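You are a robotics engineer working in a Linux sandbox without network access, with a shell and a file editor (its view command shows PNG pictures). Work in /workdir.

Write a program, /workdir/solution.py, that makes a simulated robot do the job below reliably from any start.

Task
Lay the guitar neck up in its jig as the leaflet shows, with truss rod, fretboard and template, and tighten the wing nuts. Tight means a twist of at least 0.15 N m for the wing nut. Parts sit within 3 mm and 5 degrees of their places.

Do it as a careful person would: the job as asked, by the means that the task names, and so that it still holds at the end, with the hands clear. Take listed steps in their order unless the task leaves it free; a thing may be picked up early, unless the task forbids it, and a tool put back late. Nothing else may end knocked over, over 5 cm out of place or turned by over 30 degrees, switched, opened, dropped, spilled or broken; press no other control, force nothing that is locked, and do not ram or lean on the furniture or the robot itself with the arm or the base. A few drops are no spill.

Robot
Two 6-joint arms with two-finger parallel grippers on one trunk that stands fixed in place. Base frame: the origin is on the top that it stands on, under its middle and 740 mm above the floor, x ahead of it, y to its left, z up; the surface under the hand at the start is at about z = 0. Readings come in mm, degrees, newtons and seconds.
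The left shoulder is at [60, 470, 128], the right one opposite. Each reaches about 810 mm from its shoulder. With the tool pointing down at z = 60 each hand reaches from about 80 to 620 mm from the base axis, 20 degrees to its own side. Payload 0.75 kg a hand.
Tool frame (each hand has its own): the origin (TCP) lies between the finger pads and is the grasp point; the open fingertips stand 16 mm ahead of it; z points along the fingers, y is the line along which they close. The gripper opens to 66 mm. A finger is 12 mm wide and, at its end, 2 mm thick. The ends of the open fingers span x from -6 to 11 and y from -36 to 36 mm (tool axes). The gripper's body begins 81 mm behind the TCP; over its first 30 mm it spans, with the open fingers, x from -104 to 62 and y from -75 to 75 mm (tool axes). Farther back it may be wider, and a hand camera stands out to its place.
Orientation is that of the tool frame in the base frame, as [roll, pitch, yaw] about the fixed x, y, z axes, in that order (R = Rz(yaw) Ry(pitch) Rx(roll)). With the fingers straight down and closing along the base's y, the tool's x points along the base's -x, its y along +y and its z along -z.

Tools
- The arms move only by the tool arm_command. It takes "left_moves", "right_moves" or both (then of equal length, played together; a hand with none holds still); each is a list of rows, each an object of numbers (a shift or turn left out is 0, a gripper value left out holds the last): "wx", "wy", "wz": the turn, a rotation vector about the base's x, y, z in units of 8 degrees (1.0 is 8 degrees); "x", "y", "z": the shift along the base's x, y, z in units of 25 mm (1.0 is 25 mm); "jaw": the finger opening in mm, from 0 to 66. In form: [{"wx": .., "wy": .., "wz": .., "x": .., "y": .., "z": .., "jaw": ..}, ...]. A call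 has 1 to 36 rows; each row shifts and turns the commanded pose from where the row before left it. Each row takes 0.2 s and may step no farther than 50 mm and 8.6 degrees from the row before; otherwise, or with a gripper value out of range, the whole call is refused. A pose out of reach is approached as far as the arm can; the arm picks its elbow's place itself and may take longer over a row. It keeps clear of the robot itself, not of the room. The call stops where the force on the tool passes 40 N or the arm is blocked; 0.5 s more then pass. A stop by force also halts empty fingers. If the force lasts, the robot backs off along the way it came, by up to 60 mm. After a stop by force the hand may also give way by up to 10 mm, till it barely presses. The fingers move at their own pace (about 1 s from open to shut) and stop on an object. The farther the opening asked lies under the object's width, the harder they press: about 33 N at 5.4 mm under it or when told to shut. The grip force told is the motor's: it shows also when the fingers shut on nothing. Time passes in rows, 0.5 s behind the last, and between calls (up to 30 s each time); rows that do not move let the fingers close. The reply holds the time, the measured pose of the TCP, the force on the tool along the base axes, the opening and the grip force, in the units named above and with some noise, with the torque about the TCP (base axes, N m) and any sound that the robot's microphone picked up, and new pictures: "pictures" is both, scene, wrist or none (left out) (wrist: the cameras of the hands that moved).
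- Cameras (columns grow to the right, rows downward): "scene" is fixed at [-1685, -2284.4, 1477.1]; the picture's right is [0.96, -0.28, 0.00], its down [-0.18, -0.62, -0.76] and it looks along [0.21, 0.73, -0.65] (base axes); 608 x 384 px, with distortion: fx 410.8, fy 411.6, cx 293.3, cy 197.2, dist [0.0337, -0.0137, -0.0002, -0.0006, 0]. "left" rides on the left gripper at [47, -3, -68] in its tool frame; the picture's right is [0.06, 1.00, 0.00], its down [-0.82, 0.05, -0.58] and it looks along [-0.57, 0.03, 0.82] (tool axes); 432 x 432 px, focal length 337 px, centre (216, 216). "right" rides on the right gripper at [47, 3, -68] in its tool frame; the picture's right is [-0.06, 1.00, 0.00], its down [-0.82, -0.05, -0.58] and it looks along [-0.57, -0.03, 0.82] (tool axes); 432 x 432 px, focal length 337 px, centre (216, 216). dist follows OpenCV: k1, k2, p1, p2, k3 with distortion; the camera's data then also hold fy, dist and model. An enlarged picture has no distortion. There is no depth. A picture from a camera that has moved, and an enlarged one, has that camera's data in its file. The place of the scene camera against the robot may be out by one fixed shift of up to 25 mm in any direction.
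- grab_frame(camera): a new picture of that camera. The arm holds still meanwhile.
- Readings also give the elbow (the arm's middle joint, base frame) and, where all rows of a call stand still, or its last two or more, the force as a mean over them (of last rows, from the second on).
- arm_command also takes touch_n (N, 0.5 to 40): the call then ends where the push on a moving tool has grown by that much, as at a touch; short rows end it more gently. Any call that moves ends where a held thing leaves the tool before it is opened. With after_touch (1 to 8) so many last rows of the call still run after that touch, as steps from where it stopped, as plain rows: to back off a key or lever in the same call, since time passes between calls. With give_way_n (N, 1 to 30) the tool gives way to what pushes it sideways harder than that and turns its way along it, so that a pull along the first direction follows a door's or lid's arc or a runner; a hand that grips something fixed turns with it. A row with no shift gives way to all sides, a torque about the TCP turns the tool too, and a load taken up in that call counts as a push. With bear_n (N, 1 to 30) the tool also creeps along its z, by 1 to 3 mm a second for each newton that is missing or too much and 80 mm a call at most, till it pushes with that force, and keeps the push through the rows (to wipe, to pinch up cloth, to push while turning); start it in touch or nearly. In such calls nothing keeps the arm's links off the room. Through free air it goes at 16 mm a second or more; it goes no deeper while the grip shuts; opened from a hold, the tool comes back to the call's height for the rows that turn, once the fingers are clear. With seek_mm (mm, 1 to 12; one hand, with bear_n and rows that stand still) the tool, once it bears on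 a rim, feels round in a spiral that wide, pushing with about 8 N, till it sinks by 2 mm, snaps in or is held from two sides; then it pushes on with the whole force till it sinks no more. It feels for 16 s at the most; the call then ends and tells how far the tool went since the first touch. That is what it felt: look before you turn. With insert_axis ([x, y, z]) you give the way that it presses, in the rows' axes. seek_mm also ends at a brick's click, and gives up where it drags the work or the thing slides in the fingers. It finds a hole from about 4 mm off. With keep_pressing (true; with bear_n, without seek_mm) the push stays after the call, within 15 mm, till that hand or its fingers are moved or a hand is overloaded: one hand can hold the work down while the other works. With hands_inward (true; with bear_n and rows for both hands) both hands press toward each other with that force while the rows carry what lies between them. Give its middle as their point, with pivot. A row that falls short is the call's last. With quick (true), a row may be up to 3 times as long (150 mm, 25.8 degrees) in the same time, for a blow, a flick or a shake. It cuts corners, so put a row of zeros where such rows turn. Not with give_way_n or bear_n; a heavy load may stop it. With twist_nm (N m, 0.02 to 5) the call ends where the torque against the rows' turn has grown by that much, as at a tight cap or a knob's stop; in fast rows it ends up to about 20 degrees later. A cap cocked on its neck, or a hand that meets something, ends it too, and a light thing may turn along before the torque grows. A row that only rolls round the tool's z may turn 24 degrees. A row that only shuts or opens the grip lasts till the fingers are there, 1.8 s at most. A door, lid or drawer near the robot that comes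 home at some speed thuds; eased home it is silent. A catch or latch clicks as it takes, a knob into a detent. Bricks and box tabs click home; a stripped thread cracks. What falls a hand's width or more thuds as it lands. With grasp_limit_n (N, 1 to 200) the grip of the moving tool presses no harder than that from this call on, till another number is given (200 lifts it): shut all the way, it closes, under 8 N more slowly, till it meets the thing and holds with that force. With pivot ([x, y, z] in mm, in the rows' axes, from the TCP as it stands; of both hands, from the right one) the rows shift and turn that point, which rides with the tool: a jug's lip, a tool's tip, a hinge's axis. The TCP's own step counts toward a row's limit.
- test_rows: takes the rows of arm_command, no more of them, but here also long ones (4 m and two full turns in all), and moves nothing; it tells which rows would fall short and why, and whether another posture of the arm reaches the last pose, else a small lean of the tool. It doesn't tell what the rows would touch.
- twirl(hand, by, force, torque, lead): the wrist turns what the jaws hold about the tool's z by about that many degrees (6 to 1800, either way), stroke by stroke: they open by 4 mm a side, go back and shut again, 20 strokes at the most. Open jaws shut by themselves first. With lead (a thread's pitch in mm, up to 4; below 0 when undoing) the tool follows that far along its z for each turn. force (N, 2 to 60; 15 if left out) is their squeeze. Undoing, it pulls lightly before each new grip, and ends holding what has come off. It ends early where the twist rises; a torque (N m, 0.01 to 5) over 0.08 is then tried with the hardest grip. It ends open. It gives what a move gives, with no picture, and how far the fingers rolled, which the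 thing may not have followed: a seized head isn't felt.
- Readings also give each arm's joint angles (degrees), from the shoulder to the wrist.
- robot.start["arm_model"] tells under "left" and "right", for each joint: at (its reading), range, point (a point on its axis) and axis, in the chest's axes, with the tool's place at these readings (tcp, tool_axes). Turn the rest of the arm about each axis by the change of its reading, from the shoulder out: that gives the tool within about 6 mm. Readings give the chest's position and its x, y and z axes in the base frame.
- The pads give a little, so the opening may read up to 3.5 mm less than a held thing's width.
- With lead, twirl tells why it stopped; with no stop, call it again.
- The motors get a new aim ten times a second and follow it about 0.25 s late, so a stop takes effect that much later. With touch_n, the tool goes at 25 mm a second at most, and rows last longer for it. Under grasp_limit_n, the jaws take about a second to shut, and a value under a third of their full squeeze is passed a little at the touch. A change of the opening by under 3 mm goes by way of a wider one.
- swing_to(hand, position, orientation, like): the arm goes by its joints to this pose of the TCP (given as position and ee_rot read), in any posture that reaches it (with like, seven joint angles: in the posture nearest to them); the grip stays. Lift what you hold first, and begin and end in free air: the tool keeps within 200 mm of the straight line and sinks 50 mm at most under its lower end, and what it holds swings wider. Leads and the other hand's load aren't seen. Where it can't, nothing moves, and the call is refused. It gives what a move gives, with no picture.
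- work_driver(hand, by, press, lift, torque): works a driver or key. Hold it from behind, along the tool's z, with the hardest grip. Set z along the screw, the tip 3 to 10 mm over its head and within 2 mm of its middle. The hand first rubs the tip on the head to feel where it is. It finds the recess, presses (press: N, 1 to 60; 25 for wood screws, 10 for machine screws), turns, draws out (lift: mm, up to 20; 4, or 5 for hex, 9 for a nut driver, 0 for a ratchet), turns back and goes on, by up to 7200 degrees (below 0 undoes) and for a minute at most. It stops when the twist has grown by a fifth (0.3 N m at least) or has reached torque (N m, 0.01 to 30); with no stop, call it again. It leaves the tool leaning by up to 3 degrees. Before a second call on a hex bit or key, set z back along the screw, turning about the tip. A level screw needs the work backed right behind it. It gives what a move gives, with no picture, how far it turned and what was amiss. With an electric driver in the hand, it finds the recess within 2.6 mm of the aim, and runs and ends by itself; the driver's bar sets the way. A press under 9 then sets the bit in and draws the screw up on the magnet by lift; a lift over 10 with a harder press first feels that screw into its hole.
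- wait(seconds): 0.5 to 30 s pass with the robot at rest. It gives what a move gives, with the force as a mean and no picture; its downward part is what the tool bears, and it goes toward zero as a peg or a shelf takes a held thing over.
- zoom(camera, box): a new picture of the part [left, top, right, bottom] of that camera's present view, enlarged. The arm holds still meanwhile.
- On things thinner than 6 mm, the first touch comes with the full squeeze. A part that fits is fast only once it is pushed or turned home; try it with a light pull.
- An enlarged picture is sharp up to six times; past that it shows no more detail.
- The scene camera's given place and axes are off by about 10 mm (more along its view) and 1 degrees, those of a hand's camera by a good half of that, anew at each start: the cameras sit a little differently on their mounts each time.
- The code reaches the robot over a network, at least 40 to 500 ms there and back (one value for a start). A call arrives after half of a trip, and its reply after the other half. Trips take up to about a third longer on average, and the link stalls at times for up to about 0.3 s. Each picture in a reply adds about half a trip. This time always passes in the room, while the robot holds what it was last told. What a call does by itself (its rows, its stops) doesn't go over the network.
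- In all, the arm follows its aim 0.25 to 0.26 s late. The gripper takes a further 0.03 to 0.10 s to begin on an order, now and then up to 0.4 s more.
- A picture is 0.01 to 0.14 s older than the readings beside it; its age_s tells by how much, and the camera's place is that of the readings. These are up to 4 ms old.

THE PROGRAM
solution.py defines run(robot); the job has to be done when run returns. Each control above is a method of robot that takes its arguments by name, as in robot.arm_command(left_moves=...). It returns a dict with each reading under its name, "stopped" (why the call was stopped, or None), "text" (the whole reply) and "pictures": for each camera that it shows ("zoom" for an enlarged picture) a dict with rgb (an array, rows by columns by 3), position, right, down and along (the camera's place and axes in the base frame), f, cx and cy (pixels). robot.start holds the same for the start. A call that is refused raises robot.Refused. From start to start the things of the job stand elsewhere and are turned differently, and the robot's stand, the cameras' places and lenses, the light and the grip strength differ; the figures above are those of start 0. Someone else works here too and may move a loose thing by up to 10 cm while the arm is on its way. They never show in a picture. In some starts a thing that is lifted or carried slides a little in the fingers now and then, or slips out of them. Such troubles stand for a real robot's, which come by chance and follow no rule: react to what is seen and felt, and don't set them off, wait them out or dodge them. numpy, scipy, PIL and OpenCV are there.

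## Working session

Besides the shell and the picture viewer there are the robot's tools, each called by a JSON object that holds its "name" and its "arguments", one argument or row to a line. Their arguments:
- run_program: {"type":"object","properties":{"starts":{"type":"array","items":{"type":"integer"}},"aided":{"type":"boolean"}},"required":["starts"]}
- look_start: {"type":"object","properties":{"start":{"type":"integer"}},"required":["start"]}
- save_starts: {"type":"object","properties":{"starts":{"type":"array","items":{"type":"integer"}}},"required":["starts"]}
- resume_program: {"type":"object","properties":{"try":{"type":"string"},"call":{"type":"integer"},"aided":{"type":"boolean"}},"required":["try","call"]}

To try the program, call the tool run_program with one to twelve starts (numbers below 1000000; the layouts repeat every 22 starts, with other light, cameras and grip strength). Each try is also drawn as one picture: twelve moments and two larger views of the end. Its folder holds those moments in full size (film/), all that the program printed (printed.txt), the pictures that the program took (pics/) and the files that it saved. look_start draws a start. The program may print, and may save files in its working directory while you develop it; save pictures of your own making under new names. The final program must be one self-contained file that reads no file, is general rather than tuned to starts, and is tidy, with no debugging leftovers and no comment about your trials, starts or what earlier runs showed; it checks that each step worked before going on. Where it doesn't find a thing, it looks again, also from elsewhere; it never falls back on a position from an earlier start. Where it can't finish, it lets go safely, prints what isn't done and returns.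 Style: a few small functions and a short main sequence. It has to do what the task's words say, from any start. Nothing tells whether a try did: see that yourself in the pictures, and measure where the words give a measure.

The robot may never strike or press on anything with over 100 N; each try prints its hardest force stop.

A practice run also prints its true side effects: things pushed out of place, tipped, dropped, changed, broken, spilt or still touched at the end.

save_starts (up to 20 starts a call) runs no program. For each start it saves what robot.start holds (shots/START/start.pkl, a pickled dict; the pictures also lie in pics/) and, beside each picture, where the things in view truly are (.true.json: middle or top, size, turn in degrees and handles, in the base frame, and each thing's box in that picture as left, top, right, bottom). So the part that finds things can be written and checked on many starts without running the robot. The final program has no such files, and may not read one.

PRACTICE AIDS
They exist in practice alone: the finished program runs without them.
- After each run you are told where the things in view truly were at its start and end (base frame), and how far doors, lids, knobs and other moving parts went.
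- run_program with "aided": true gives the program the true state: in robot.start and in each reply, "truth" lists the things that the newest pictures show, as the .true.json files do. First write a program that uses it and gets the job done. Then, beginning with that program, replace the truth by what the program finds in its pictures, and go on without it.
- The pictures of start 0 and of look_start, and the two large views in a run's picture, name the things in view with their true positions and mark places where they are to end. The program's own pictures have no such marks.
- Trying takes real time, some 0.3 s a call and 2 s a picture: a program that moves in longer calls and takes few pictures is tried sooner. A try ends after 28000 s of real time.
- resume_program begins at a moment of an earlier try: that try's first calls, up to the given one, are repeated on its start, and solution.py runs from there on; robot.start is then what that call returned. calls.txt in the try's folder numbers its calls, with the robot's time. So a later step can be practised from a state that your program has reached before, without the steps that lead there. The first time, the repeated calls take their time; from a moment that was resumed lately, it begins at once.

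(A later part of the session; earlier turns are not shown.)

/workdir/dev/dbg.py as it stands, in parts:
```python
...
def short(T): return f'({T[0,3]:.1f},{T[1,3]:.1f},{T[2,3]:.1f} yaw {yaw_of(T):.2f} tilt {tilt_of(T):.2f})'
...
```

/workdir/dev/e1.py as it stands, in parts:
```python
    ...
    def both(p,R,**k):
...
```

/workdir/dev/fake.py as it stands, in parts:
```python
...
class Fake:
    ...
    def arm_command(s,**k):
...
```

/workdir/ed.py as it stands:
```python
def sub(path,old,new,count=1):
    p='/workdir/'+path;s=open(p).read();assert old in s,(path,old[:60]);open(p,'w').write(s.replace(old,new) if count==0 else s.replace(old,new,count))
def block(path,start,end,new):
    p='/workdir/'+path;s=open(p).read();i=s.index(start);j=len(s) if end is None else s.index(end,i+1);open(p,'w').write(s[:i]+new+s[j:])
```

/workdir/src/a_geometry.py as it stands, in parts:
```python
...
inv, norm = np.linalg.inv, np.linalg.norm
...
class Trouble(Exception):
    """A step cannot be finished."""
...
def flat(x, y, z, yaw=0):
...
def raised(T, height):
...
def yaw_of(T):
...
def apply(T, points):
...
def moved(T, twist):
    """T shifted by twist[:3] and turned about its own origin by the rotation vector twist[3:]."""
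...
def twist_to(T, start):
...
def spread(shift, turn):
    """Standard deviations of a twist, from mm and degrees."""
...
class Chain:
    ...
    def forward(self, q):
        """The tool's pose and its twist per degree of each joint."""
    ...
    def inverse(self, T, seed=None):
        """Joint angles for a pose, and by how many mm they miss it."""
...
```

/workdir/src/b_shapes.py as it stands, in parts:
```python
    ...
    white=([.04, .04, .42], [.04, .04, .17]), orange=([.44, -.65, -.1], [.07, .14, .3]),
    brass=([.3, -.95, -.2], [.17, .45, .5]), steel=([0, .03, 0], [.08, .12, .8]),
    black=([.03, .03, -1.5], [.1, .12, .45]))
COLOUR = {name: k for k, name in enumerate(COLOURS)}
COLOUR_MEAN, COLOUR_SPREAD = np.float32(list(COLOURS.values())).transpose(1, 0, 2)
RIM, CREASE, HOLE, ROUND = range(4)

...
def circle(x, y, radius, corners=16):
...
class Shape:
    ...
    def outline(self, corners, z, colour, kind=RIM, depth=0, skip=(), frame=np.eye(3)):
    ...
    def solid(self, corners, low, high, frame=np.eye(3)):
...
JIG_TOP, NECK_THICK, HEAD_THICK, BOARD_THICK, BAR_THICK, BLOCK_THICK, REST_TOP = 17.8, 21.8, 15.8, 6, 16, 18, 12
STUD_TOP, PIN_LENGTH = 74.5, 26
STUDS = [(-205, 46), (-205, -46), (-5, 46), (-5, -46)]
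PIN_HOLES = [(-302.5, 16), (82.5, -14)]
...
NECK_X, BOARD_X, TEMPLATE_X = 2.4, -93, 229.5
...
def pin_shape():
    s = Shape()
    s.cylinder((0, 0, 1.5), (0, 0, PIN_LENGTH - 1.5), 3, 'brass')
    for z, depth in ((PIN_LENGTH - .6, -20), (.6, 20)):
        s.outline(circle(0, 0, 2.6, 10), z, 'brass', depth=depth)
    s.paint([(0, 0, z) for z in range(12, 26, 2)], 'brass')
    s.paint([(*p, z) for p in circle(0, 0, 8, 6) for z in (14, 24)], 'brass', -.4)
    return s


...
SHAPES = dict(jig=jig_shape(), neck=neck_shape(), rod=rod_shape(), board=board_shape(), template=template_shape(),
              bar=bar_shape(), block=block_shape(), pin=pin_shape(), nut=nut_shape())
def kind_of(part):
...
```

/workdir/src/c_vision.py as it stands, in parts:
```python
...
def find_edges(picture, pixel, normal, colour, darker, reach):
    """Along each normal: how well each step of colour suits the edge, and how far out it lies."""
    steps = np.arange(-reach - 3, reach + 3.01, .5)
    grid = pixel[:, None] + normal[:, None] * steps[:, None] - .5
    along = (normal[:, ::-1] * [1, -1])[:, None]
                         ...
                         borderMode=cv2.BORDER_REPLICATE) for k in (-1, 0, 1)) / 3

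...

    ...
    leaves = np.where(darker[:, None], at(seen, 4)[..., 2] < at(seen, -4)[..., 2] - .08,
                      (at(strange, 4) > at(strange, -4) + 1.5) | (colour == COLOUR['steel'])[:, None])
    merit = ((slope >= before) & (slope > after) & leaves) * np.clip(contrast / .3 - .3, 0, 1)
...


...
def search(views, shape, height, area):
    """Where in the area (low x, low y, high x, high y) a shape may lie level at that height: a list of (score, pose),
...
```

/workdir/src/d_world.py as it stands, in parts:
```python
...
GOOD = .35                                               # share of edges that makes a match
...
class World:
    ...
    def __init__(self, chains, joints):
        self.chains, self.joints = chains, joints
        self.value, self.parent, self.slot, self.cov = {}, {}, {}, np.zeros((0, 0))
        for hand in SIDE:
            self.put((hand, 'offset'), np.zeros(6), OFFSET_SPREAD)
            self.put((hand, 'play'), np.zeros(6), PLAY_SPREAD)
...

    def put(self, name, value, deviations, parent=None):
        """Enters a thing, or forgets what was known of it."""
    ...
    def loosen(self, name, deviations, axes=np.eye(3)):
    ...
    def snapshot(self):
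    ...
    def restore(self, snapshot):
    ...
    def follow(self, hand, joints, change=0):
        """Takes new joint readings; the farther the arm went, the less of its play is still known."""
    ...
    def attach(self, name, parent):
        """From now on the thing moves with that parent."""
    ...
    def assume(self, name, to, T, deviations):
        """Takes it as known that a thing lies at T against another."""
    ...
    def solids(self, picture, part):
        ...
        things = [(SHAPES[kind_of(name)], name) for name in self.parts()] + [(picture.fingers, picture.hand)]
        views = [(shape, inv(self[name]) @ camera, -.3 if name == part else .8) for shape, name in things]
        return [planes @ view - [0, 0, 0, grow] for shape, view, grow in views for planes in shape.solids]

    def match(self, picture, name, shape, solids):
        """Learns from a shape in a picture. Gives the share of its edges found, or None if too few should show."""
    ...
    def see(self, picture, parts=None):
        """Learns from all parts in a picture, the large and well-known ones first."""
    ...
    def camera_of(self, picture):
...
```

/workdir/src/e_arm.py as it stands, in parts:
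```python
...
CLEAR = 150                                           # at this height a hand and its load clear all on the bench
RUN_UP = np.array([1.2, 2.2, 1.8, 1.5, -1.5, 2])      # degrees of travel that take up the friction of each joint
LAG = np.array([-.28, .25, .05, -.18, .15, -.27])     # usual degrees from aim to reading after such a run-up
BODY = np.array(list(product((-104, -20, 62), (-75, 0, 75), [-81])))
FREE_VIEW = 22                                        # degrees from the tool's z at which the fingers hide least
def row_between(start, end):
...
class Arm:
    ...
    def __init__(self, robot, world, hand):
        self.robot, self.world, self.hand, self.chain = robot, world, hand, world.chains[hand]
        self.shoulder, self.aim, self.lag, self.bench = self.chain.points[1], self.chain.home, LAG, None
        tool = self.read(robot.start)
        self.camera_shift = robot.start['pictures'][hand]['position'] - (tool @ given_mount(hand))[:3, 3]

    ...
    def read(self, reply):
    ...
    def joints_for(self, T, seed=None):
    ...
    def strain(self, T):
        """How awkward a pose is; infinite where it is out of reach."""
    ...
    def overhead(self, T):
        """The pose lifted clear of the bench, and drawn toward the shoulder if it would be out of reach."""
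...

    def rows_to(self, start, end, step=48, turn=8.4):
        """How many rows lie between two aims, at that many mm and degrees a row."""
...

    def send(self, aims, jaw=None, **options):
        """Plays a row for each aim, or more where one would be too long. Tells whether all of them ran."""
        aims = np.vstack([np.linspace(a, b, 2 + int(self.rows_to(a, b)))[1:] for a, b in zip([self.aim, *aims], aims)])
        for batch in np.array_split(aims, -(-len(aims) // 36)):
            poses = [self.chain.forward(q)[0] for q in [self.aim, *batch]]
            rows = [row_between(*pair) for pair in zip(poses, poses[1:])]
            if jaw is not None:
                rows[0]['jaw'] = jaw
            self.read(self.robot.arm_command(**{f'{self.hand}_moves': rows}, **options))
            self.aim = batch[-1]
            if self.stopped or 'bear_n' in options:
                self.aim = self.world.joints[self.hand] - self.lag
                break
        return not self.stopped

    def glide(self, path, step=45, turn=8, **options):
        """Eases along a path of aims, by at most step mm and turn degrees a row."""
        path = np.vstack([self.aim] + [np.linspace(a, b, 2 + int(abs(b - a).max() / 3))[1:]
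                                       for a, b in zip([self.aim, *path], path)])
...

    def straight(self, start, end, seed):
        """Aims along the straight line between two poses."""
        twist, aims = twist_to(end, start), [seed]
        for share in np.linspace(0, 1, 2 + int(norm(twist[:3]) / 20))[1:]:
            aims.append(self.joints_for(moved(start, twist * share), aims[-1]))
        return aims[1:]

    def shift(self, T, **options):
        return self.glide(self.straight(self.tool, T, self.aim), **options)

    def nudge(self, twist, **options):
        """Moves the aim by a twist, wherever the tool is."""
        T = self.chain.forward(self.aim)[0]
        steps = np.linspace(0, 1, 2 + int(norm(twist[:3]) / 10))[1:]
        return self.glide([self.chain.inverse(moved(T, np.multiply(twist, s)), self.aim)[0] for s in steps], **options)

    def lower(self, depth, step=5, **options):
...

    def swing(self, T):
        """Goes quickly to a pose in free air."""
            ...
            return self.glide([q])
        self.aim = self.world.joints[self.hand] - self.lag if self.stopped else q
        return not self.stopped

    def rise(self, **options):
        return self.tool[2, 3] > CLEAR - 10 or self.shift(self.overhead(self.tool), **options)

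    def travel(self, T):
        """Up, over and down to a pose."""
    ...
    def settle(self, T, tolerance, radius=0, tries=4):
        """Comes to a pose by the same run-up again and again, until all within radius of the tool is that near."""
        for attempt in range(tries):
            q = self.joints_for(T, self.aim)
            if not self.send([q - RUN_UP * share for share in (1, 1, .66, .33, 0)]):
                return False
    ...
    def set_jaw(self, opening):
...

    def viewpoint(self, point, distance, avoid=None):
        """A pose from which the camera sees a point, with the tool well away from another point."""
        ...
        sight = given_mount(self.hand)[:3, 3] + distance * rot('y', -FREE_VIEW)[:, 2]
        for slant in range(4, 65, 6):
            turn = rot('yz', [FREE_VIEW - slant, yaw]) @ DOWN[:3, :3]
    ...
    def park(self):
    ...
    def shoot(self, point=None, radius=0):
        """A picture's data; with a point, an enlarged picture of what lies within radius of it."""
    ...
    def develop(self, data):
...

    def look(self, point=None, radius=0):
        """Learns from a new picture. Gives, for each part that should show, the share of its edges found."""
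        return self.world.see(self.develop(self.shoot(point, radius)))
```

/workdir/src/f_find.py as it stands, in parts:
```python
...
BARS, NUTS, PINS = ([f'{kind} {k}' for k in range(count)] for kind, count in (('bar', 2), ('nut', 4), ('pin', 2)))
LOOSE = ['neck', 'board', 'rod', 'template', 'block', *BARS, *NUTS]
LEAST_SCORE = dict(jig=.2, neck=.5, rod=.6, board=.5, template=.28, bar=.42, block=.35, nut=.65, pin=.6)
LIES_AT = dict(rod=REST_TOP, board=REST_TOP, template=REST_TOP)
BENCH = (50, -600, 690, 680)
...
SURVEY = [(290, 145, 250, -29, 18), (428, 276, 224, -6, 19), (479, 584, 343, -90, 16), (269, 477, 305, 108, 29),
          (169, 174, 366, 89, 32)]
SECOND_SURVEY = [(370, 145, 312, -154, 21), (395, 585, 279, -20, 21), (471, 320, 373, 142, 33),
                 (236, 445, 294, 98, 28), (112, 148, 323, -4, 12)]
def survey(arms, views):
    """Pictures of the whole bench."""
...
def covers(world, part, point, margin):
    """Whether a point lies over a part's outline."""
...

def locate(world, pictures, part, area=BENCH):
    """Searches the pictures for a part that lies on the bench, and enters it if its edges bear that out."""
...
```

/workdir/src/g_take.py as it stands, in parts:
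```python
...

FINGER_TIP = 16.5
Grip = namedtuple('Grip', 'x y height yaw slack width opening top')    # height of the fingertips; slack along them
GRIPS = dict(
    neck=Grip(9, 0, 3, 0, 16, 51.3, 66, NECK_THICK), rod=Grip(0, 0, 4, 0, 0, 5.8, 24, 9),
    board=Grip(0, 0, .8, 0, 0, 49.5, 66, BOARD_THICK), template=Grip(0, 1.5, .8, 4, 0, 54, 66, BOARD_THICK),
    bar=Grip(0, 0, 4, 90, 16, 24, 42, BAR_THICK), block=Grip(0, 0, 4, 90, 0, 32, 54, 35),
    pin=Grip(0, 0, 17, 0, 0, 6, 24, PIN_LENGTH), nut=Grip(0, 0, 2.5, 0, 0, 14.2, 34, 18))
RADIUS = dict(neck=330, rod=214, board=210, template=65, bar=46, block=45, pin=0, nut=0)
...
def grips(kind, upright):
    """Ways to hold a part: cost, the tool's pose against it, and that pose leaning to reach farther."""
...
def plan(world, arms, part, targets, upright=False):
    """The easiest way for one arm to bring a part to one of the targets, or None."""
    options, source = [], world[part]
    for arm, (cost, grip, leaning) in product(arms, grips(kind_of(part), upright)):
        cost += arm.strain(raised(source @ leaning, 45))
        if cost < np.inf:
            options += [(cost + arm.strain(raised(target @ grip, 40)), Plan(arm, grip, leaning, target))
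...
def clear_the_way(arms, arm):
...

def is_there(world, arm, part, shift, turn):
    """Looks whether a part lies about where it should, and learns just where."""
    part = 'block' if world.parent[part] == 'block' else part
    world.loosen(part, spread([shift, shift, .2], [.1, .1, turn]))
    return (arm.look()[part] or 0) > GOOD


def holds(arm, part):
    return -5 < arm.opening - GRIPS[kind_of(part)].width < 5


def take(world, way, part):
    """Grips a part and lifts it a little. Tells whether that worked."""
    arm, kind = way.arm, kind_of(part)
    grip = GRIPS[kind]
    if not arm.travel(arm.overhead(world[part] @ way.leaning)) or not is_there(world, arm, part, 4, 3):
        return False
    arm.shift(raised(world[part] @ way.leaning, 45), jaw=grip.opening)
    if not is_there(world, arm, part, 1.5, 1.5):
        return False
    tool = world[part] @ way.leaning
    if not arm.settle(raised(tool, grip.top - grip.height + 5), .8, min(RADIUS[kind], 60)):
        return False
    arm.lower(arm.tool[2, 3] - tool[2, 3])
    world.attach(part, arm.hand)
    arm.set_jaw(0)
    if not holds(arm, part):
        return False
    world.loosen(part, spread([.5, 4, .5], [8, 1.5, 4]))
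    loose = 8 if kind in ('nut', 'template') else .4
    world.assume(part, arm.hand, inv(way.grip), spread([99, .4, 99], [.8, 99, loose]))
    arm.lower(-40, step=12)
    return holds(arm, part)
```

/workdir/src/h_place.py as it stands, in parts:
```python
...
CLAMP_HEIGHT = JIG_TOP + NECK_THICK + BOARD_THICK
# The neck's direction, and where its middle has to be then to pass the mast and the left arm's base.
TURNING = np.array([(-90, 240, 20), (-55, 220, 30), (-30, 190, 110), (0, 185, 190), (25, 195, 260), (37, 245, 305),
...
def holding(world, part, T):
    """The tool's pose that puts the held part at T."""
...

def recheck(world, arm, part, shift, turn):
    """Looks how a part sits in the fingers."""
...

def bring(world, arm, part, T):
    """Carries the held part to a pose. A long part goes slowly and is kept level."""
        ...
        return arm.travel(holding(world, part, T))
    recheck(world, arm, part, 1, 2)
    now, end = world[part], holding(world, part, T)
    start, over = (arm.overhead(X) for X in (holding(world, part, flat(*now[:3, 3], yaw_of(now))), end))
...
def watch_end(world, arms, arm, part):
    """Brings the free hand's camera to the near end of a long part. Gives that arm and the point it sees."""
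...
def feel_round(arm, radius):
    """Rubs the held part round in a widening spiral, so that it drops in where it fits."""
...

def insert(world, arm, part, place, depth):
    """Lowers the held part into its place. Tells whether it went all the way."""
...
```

View /workdir/pics/a.png

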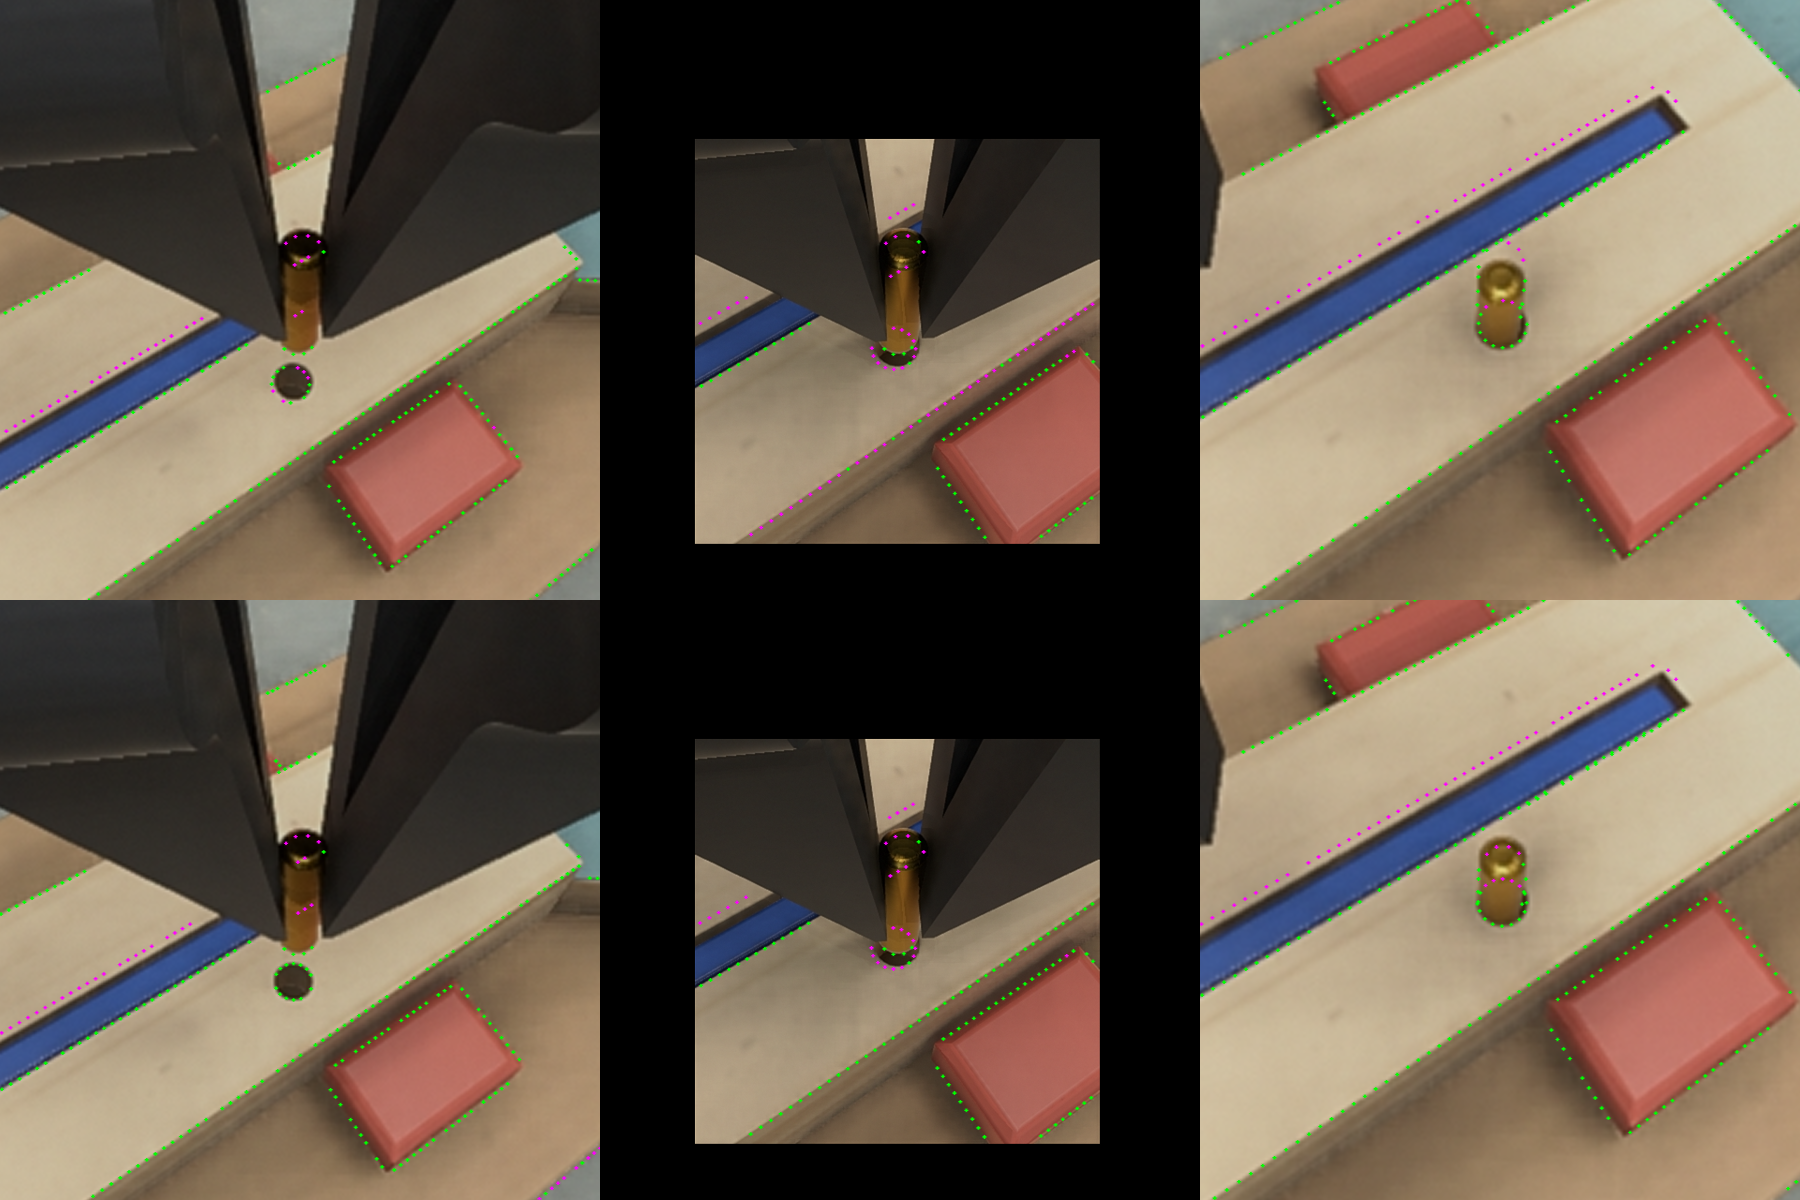

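```bash
cd /workdir && python3 - <<'E'
from ed import *
# shapes and vision
sub('src/b_shapes.py',"brass=([.3, -.95, -.2], [.17, .45, .5])","brass=([.3, -.95, -.3], [.17, .45, .7])")
sub('src/b_shapes.py',"""    for z, depth in ((PIN_LENGTH - .6, -20), (.6, 20)):
        s.outline(circle(0, 0, 2.6, 10), z, 'brass', depth=depth)
""","""    for z, depth in ((PIN_LENGTH - .9, -20), (.9, 20)):
        s.outline(circle(0, 0, 2.8, 24), z, 'brass', depth=depth)
    s.solid(circle(0, 0, 2.8, 8), .5, PIN_LENGTH - .5)
""")
sub('src/b_shapes.py',"RIM, CREASE, HOLE, ROUND = range(4)","METALS = [COLOUR['steel'], COLOUR['brass']]\nRIM, CREASE, HOLE, ROUND = range(4)")
sub('src/c_vision.py',"| (colour == COLOUR['steel'])[:, None])","| np.isin(colour, METALS)[:, None])")
sub('src/d_world.py',"""        views = [(shape, inv(self[name]) @ camera, -.3 if name == part else .8) for shape, name in things]
""","""        growth = {part: -.3, self.parent[part]: -.8}
        views = [(shape, inv(self[name]) @ camera, growth.get(name, .8)) for shape, name in things]
""")
sub('src/d_world.py',"""        self.value, self.parent, self.slot, self.cov = {}, {}, {}, np.zeros((0, 0))
""","""        self.value, self.parent, self.slot, self.cov = {}, {}, {}, np.zeros((0, 0))
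        self.empty_spots = []
""")
# arm
sub('src/e_arm.py',"BODY = np.array","BACKLASH = np.array([.55, 1.1, 1.3, .35, -.4, .5])    # how much more a joint trails when it goes the other way\nBODY = np.array")
sub('src/e_arm.py',"""        self.shoulder, self.aim, self.lag, self.bench = self.chain.points[1], self.chain.home, LAG, None
""","""        self.shoulder, self.aim, self.lag = self.chain.points[1], self.chain.home, LAG
        self.bench, self.adrift = None, True
""")
block('src/e_arm.py',"    def send(","    def glide(",'''    def send(self, aims, jaw=None, **options):
        """Plays a row for each aim, or more where one would be too long. Tells whether all of them ran."""
        turn = 24 if options.get('quick') else 8.4
        aims = np.vstack([np.linspace(a, b, 2 + int(self.rows_to(a, b, 48, turn)))[1:]
                          for a, b in zip([self.aim, *aims], aims)])
        for batch in np.array_split(aims, -(-len(aims) // 36)):
            poses = [self.chain.forward(q)[0] for q in [self.aim, *batch]]
            rows = [row_between(*pair) for pair in zip(poses, poses[1:])]
            if jaw is not None:
                rows[0]['jaw'] = jaw
            self.read(self.robot.arm_command(**{f'{self.hand}_moves': rows}, **options))
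            self.aim = batch[-1]
            if self.stopped:
                self.aim, self.adrift = self.world.joints[self.hand] - self.lag, True
                break
        return not self.stopped

''')
sub('src/e_arm.py',"def rows_to(self, start, end, step=48, turn=8.4):","def rows_to(self, start, end, step, turn):")
block('src/e_arm.py',"    def straight(","    def nudge(",'''    def straight(self, start, end, seed):
        """Aims along the straight line between two poses, with each joint's backlash taken up."""
        twist, aims = twist_to(end, start), [seed]
        for share in np.linspace(0, 1, 2 + int(norm(twist[:3]) / 20)):
            aims.append(self.joints_for(moved(start, twist * share), aims[-1]))
        against = np.clip(.5 - 2.5 * np.gradient(aims[1:], axis=0) * np.sign(RUN_UP), 0, 1)
        return list(aims[1:] - BACKLASH * against)

    def shift(self, T, **options):
        return self.glide(self.straight(self.tool, T, self.aim), **options)

    def lift(self, height):
        return self.shift(raised(self.tool, height), step=12)

''')
block('src/e_arm.py',"    def nudge(","    def swing(",'''    def lower(self, depth, step=5):
        """Lowers the aim, wherever the tool is; what stops the tool is pressed the harder."""
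        T, depths = self.chain.forward(self.aim)[0], np.linspace(0, depth, 2 + int(abs(depth) / 10))[1:]
        return self.glide([self.chain.inverse(raised(T, -depth), self.aim)[0] for depth in depths], step=step)

''')
sub('src/e_arm.py',"""        self.aim = self.world.joints[self.hand] - self.lag if self.stopped else q
""","""        self.aim, self.adrift = self.world.joints[self.hand] - self.lag if self.stopped else q, bool(self.stopped)
""")
sub('src/e_arm.py',"""    def rise(self, **options):
        return self.tool[2, 3] > CLEAR - 10 or self.shift(self.overhead(self.tool), **options)
""","""    def rise(self):
        return self.tool[2, 3] > CLEAR - 10 or self.shift(self.overhead(self.tool))
""")
sub('src/e_arm.py',"""        for attempt in range(tries):
            q = self.joints_for(T, self.aim)
""","""        if self.adrift:
            self.swing(self.tool)
        for attempt in range(tries):
            q = self.joints_for(T, self.aim)
""")
sub('src/e_arm.py',"def viewpoint(self, point, distance, avoid=None):","def viewpoint(self, point, distance, slant=4, avoid=None):")
sub('src/e_arm.py',"for slant in range(4, 65, 6):","for slant in range(slant, 65, 6):")
block('src/e_arm.py',"    def look(",None,'''    def look(self, point=None, radius=0):
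        """Learns from a new picture. Gives, for each part that should show, the share of its edges found."""
        return self.world.see(self.develop(self.shoot(point, radius)))

    def inspect(self, part, doubt, zoom=0):
        """Looks at a part that may have moved by about doubt; if it does not match, allows for four times as much."""
        picture = self.develop(self.shoot(self.world[part][:3, 3], zoom) if zoom else self.shoot())
        self.world.loosen(part, doubt)
        share, before = self.world.see(picture)[part], self.world.snapshot()
        if share is not None and share <= GOOD:
            self.world.loosen(part, 4 * doubt)
            share = self.world.see(picture, [part])[part]
            if not share or share <= GOOD:
                self.world.restore(before)
        return share is not None and share > GOOD
''')
# finding
sub('src/f_find.py',"LEAST_SCORE = dict(jig=.2, neck=.5, rod=.6, board=.5, template=.28, bar=.42, block=.35, nut=.65, pin=.6)","LEAST_SCORE = dict(jig=.2, neck=.5, rod=.6, board=.5, template=.28, bar=.55, block=.6, nut=.73)")
sub('src/f_find.py',"LOOSE = ['neck', 'board', 'rod', 'template', 'block', *BARS, *NUTS]","LOOSE = [['neck'], ['board'], ['rod'], ['template'], ['block'], BARS, NUTS]")
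block('src/f_find.py',"def locate(",None,'''def locate(world, pictures, parts, area=BENCH):
    """Searches the pictures for like parts that lie on the bench, and enters them. Gives those still missing.
    Their edges must bear a find out, except for nuts, which are too small for that from afar."""
    kind, missing = kind_of(parts[0]), list(parts)
    found = search([(picture, world.camera_of(picture)) for picture in pictures], SHAPES[kind], LIES_AT.get(kind, 0), area)
    found = [(score - .1 * sum(norm(T[:2, 3] - spot) < 15 for spot in world.empty_spots), T) for score, T in found]
    for score, T in sorted(found, key=lambda find: -find[0]):
        if score < LEAST_SCORE[kind] or not missing:
            break
        others = [other for other in world.parts() if other not in missing + PINS]
        if any(covers(world, other, T[:3, 3], 6) for other in others) or norm(abs(T[:2, 3]) - [60, 470]) < 105:
            continue
        before, part = world.snapshot(), missing[0]
        shift, turn = dict(jig=(20, 3), nut=(6, 15)).get(kind, (6, 4))
        world.put(part, T, spread([shift, shift, .1], [.03, .03, turn]))
        shares = [1] if kind == 'nut' else [world.see(picture, [part])[part] or 0 for picture in pictures]
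        for hand, joints in before[-1].items():
            world.follow(hand, joints)
        if max(shares) > .45:
            missing.remove(part)
        else:
            world.restore(before)
    return missing


def find_all(world, arms):
    wanted = [['jig'], *LOOSE]
    for views in (SURVEY, SECOND_SURVEY):
        pictures = survey(arms, views)
        for picture in pictures[::3]:
            world.match(picture, picture.hand, picture.fingers, [])
        wanted = [missing for parts in wanted if (missing := locate(world, pictures, parts))]
        if not wanted:
            break
    else:
        raise Trouble(f'not found: {", ".join(sum(wanted, []))}')
    for pin, y in zip(PINS, (22, -22)):
        world.put(pin, flat(0, y, BLOCK_THICK / 2), spread(.3, .5), 'block')


def find_again(world, arms, arm, part):
    """Looks for a part that is not where it was thought to be: round that place first, then all over the bench."""
    spot = world[part][:2, 3]
    view = arm.viewpoint(np.r_[spot, 0], 330)
    if view is not None and arm.travel(view):
        if not locate(world, [arm.develop(arm.shoot())], [part], np.r_[spot - 140, spot + 140]):
            return
    world.empty_spots.append(spot)
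    arm.park()
    for views in (SECOND_SURVEY, SURVEY):
        if not locate(world, survey(arms, views), [part]):
            return
    raise Trouble(f'{part} is lost')
''')
# taking
sub('src/g_take.py',"rod=Grip(0, 0, 4, 0,","rod=Grip(0, 0, 4.5, 0,")
sub('src/g_take.py',"""    options, source = [], world[part]
    for arm, (cost, grip, leaning) in product(arms, grips(kind_of(part), upright)):
        cost += arm.strain(raised(source @ leaning, 45))
""","""    options, source, leaflet = [], world[part], world['jig'][0, 3] + LEAFLET
    for arm, (cost, grip, leaning) in product(arms, grips(kind_of(part), upright)):
        cost += arm.strain(raised(source @ leaning, 45))
        cost += max(0, (apply(source @ leaning, BODY) @ [1, 0, -.36]).max() - leaflet) / 15
""")
sub('src/g_take.py',"FINGER_TIP = 16.5\n","FINGER_TIP = 16.5\nLEAFLET = 210       # the hands keep from going farther than this past the jig, where the leaflet leans\n")
block('src/g_take.py',"def is_there(",None,'''def is_there(world, arm, part, shift, turn):
    """Looks whether a part lies about where it should, and learns just where."""
    part = 'block' if world.parent[part] == 'block' else part
    return arm.inspect(part, spread([shift, shift, .1], [.05, .05, turn]), zoom=70 * (kind_of(part) == 'nut'))


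def holds(arm, part):
    width = GRIPS[kind_of(part)].width
    return max(width - 6, width / 2) < arm.opening < width + 5


def let_go(world, arm, part):
    """Opens the fingers and draws the hand up and away."""
    if world.parent[part] == arm.hand:
        world.attach(part, None)
    arm.set_jaw(GRIPS[kind_of(part)].opening)
    arm.lift(45)
    arm.shift(arm.overhead(arm.tool), jaw=66)


def take(world, way, part):
    """Grips a part and lifts it a little. Tells whether that worked."""
    arm, kind = way.arm, kind_of(part)
    grip, turn = GRIPS[kind], 8 if kind == 'nut' else 2
    if not arm.travel(arm.overhead(world[part] @ way.leaning)) or not is_there(world, arm, part, 3, turn):
        return False
    arm.shift(raised(world[part] @ way.leaning, 40), jaw=grip.opening)
    if not is_there(world, arm, part, 1.5, turn / 2):
        return False
    tool = world[part] @ way.leaning
    if not arm.settle(raised(tool, grip.top - grip.height + 5), .5 if kind == 'nut' else .9, min(RADIUS[kind], 60)):
        return False
    arm.lower(arm.tool[2, 3] - tool[2, 3] - .4)
    world.attach(part, arm.hand)
    arm.set_jaw(0)
    if holds(arm, part):
        loose = kind in ('nut', 'template')
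        world.loosen(part, spread([2 if kind == 'template' else .5, 4, .5], [8, 1.5, 4]))
        world.assume(part, arm.hand, inv(way.grip), spread([99, 1 if kind == 'template' else .4, 99], [.8, 99, 8 if loose else .4]))
        arm.lift(45)
    return holds(arm, part)


def fetch(world, arms, part, targets, upright=False):
    """Picks a part up so that it can be brought to one of the targets. Gives the plan, or None if there is none."""
    for _ in range(6):
        way = plan(world, arms, part, targets, upright)
        if way is not None:
            clear_the_way(arms, way.arm)
        if way is None or take(world, way, part):
            return way
        recover(world, arms, way.arm, part)
    raise Trouble(f'{part} cannot be picked up')


def recover(world, arms, arm, part):
    """Finds a part again that was missed, moved or lost from the fingers."""
    if arm.opening < 60 or arm.tool[2, 3] < CLEAR - 10:
        let_go(world, arm, part)
    find_again(world, arms, arm, 'block' if world.parent[part] == 'block' else part)
''')
# placing
block('src/h_place.py',"Seat = ","# The neck's direction",'''# depth: from the first touch down to the place; fall: how far above it the fingers have to let go
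Seat = namedtuple('Seat', 'base pose depth spins fall', defaults=([0], 0))
''')
block('src/h_place.py',"def recheck(","def bring(",'''def recheck(arm, part, shift, turn, zoom=0):
    """Looks how a part sits in the fingers."""
    return arm.inspect(part, spread([shift, shift / 4, shift], [turn / 3, turn, turn / 3]), zoom)


''')
sub('src/h_place.py',"    recheck(world, arm, part, 1, 2)\n","    recheck(arm, part, 1.5, 2)\n")
block('src/h_place.py',"def insert(",None,'''def insert(world, arm, part, seat):
    """Lowers the held part into its seat bit by bit, feeling round where it stops short. Tells whether it is in."""
    def height():
        return (world[part] - world[seat.base] @ seat.pose)[2, 3] - seat.fall

    aimed = height()
    while height() > 1.5:
        goal = max(min(height(), seat.depth - seat.fall + 1) - 6, -3)
        if not arm.lower(aimed - goal, step=3):
            return False
        aimed, reached = goal, height()
        if reached > goal + 4.5:
            if seat.fall and reached < 3.2:
                break
            feel_round(arm, RADIUS[kind_of(part)])
            if height() > max(reached - 1.5, 1.5):
                return height() < 3
    return True


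def line_up(world, arms, arm, part, seat):
    """Brings the held part just over its seat."""
    def over(gap):
        return holding(world, part, raised(world[seat.base] @ seat.pose, seat.depth + gap))

    radius = RADIUS[kind_of(part)]
    if seat.base == 'neck':
        world.loosen('neck', spread([.5, .5, .1], [.03, .02, .1]))
    recheck(arm, part, 1.5, 2)
    helper, point = watch_end(world, arms, arm, part)
    arm.settle(over(5), 2, radius)
    recheck(arm, part, .3, .2)
    if helper:
        helper.look(point, 80)
    elif radius < 50:
        recheck(arm, part, .2, .2, zoom=32 + radius)
    return holds(arm, part) and arm.settle(over(3), .45, radius, tries=5)


def is_seated(world, arm, part, seat):
    """Looks from the side whether a part lies in its seat."""
    kind, seen = kind_of(part), False
    corners, radius = SHAPES[kind].edges[:, :3], RADIUS[kind]
    world.put(part, seat.pose, spread([1, .6, 3], [1, .8, .2]), seat.base)
    for slant, distance in ((42, 170), (24, 200), (54, 230)):
        view = arm.viewpoint(world[part][:3, 3], distance + radius / 2, slant)
        if view is not None and arm.travel(view):
            seen |= arm.inspect(part, spread([.5, .3, 1], [.2, .2, .1]), zoom=60 * (radius == 0))
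        if seen and abs(apply(world.value[part], corners) - apply(seat.pose, corners)).max() < 3.2:
            world.assume(part, seat.base, seat.pose, spread([1, 1, .2], [.2, .05, 1]))
            return True
    return False


def middle_spots(world, part):
    """Places for a part on the bench between the arms, as far as can be from the other things."""
    points = np.vstack([apply(world[other], SHAPES[kind_of(other)].edges[:, :3])
                        for other in world.parts() if part not in (other, world.parent[other])])[:, :2]
    x, y = max(product(range(170, 250, 15), range(-80, 81, 20)),
               key=lambda spot: min(norm(points - spot, axis=1).min(), 95) - norm(np.subtract(spot, (225, 0))) / 6)
    return [flat(x, y, 0, yaw) for yaw in range(0, 360, 30)]


def set_down(world, arms, part, places):
    """Takes a part to one of these places on the bench."""
    for _ in range(4):
        way = fetch(world, arms, part, places)
        if way is None:
            break
        arm = way.arm
        if bring(world, arm, part, raised(way.target, 40)) and holds(arm, part):
            recheck(arm, part, 1.5, 2)
            arm.settle(holding(world, part, raised(way.target, 8)), 3)
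            arm.lower(world[part][2, 3] + 3)
            let_go(world, arm, part)
            world.put(part, flat(*world[part][:2, 3], 0, yaw_of(world[part])), spread([1, 1, .1], [.03, .03, 1]))
            if is_there(world, arm, part, 2, 3):
                return
        recover(world, arms, arm, part)
    raise Trouble(f'{part} cannot be set down')


def present(world, arms, part, seat):
    """Brings a part into its seat, by way of the bench's middle if no arm reaches both. Gives the arm that holds it
    there and the seat as the part is turned."""
    upright = kind_of(part) == 'nut'
    for _ in range(6):
        targets = [world[seat.base] @ seat.pose @ flat(0, 0, 0, spin) for spin in seat.spins]
        way = fetch(world, arms, part, targets, upright)
        if way is None:
            load = 'block' if world.parent[part] == 'block' else part
            set_down(world, arms, load, middle_spots(world, load))
            continue
        arm = way.arm
        turned = seat._replace(pose=seat.pose @ flat(0, 0, 0, seat.spins[[t is way.target for t in targets].index(True)]))
        for attempt in range(4):
            over = raised(world[seat.base] @ turned.pose, seat.depth + 25)
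            if not (arm.lift(25) if attempt else bring(world, arm, part, over)) or not holds(arm, part):
                break
            if line_up(world, arms, arm, part, turned) and insert(world, arm, part, turned) and holds(arm, part):
                return arm, turned
        if holds(arm, part):
            raise Trouble(f'{part} does not go in')
        recover(world, arms, arm, part)
    raise Trouble(f'{part} cannot be brought to its place')


def fit_in(world, arms, part, seat):
    """Puts a part in its seat and sees that it lies there."""
    for _ in range(4):
        arm, turned = present(world, arms, part, seat)
        let_go(world, arm, part)
        if is_seated(world, arm, part, turned):
            return
    raise Trouble(f'{part} does not lie right')
''')
open('/workdir/src/j_main.py','w').write('''# ---------------------------------------------------------------- the job

CLAMP_HEIGHT = JIG_TOP + NECK_THICK + BOARD_THICK
ANY_WAY = range(0, 360, 30)
NECK_SEAT = Seat('jig', flat(NECK_X, 0, JIG_TOP), 10)
ROD_SEAT = Seat('neck', flat(-93.5, 0, NECK_THICK - 10.5), 10.5, fall=6.5)
PIN_SEATS = [Seat('neck', flat(x, y, NECK_THICK - 10.5), 10.5, ANY_WAY) for x, y in PIN_HOLES[::-1]]
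BOARD_SEAT = Seat('neck', flat(BOARD_X, 0, NECK_THICK), 16)
TEMPLATE_SEAT = Seat('neck', flat(TEMPLATE_X, 0, HEAD_THICK), 10)
BAR_SEATS = [Seat('jig', flat(x, 0, CLAMP_HEIGHT), STUD_TOP - CLAMP_HEIGHT, [0, 180]) for x, _ in STUDS[::2]]


def easiest(world, arms, parts, seat):
    """Of like parts, the nearest one that a single arm can bring to the seat."""
    place = world[seat.base] @ seat.pose
    targets = [place @ flat(0, 0, 0, spin) for spin in seat.spins]
    return min(parts, key=lambda part: (plan(world, arms, part, targets, part in NUTS) is None,
                                        norm(world[part][:2, 3] - place[:2, 3])))


def fit_all(world, arms, parts, seats):
    parts = list(parts)
    for seat in seats:
        part = easiest(world, arms, parts, seat)
        fit_in(world, arms, part, seat)
        parts.remove(part)


def fit_pins(world, arms):
    """Sets both pins; if their block had to be carried over, it goes back to where it stood."""
    fit_in(world, arms, PINS[0], PIN_SEATS[0])
    fit_in(world, arms, PINS[1], PIN_SEATS[1])
    home = world.homes.get('block')
    if home is not None:
        set_down(world, arms, 'block', [home])
''')
sub('src/d_world.py',"        self.empty_spots = []\n","        self.empty_spots, self.homes = [], {}       # where a search went wrong; where parts lay when first taken\n")
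sub('src/g_take.py',"""    tool = world[part] @ way.leaning
    if not arm.settle""","""    tool = world[part] @ way.leaning
    world.homes.setdefault(part, world[part])
    if not arm.settle""")
E
grep -n "fall" src/h_place.py
```

```text
3:# depth: from the first touch down to the place; fall: how far above it the fingers have to let go
4:Seat = namedtuple('Seat', 'base pose depth spins fall', defaults=([0], 0))
69:        return (world[part] - world[seat.base] @ seat.pose)[2, 3] - seat.fall
73:        goal = max(min(height(), seat.depth - seat.fall + 1) - 6, -3)
78:            if seat.fall and reached < 3.2:
```

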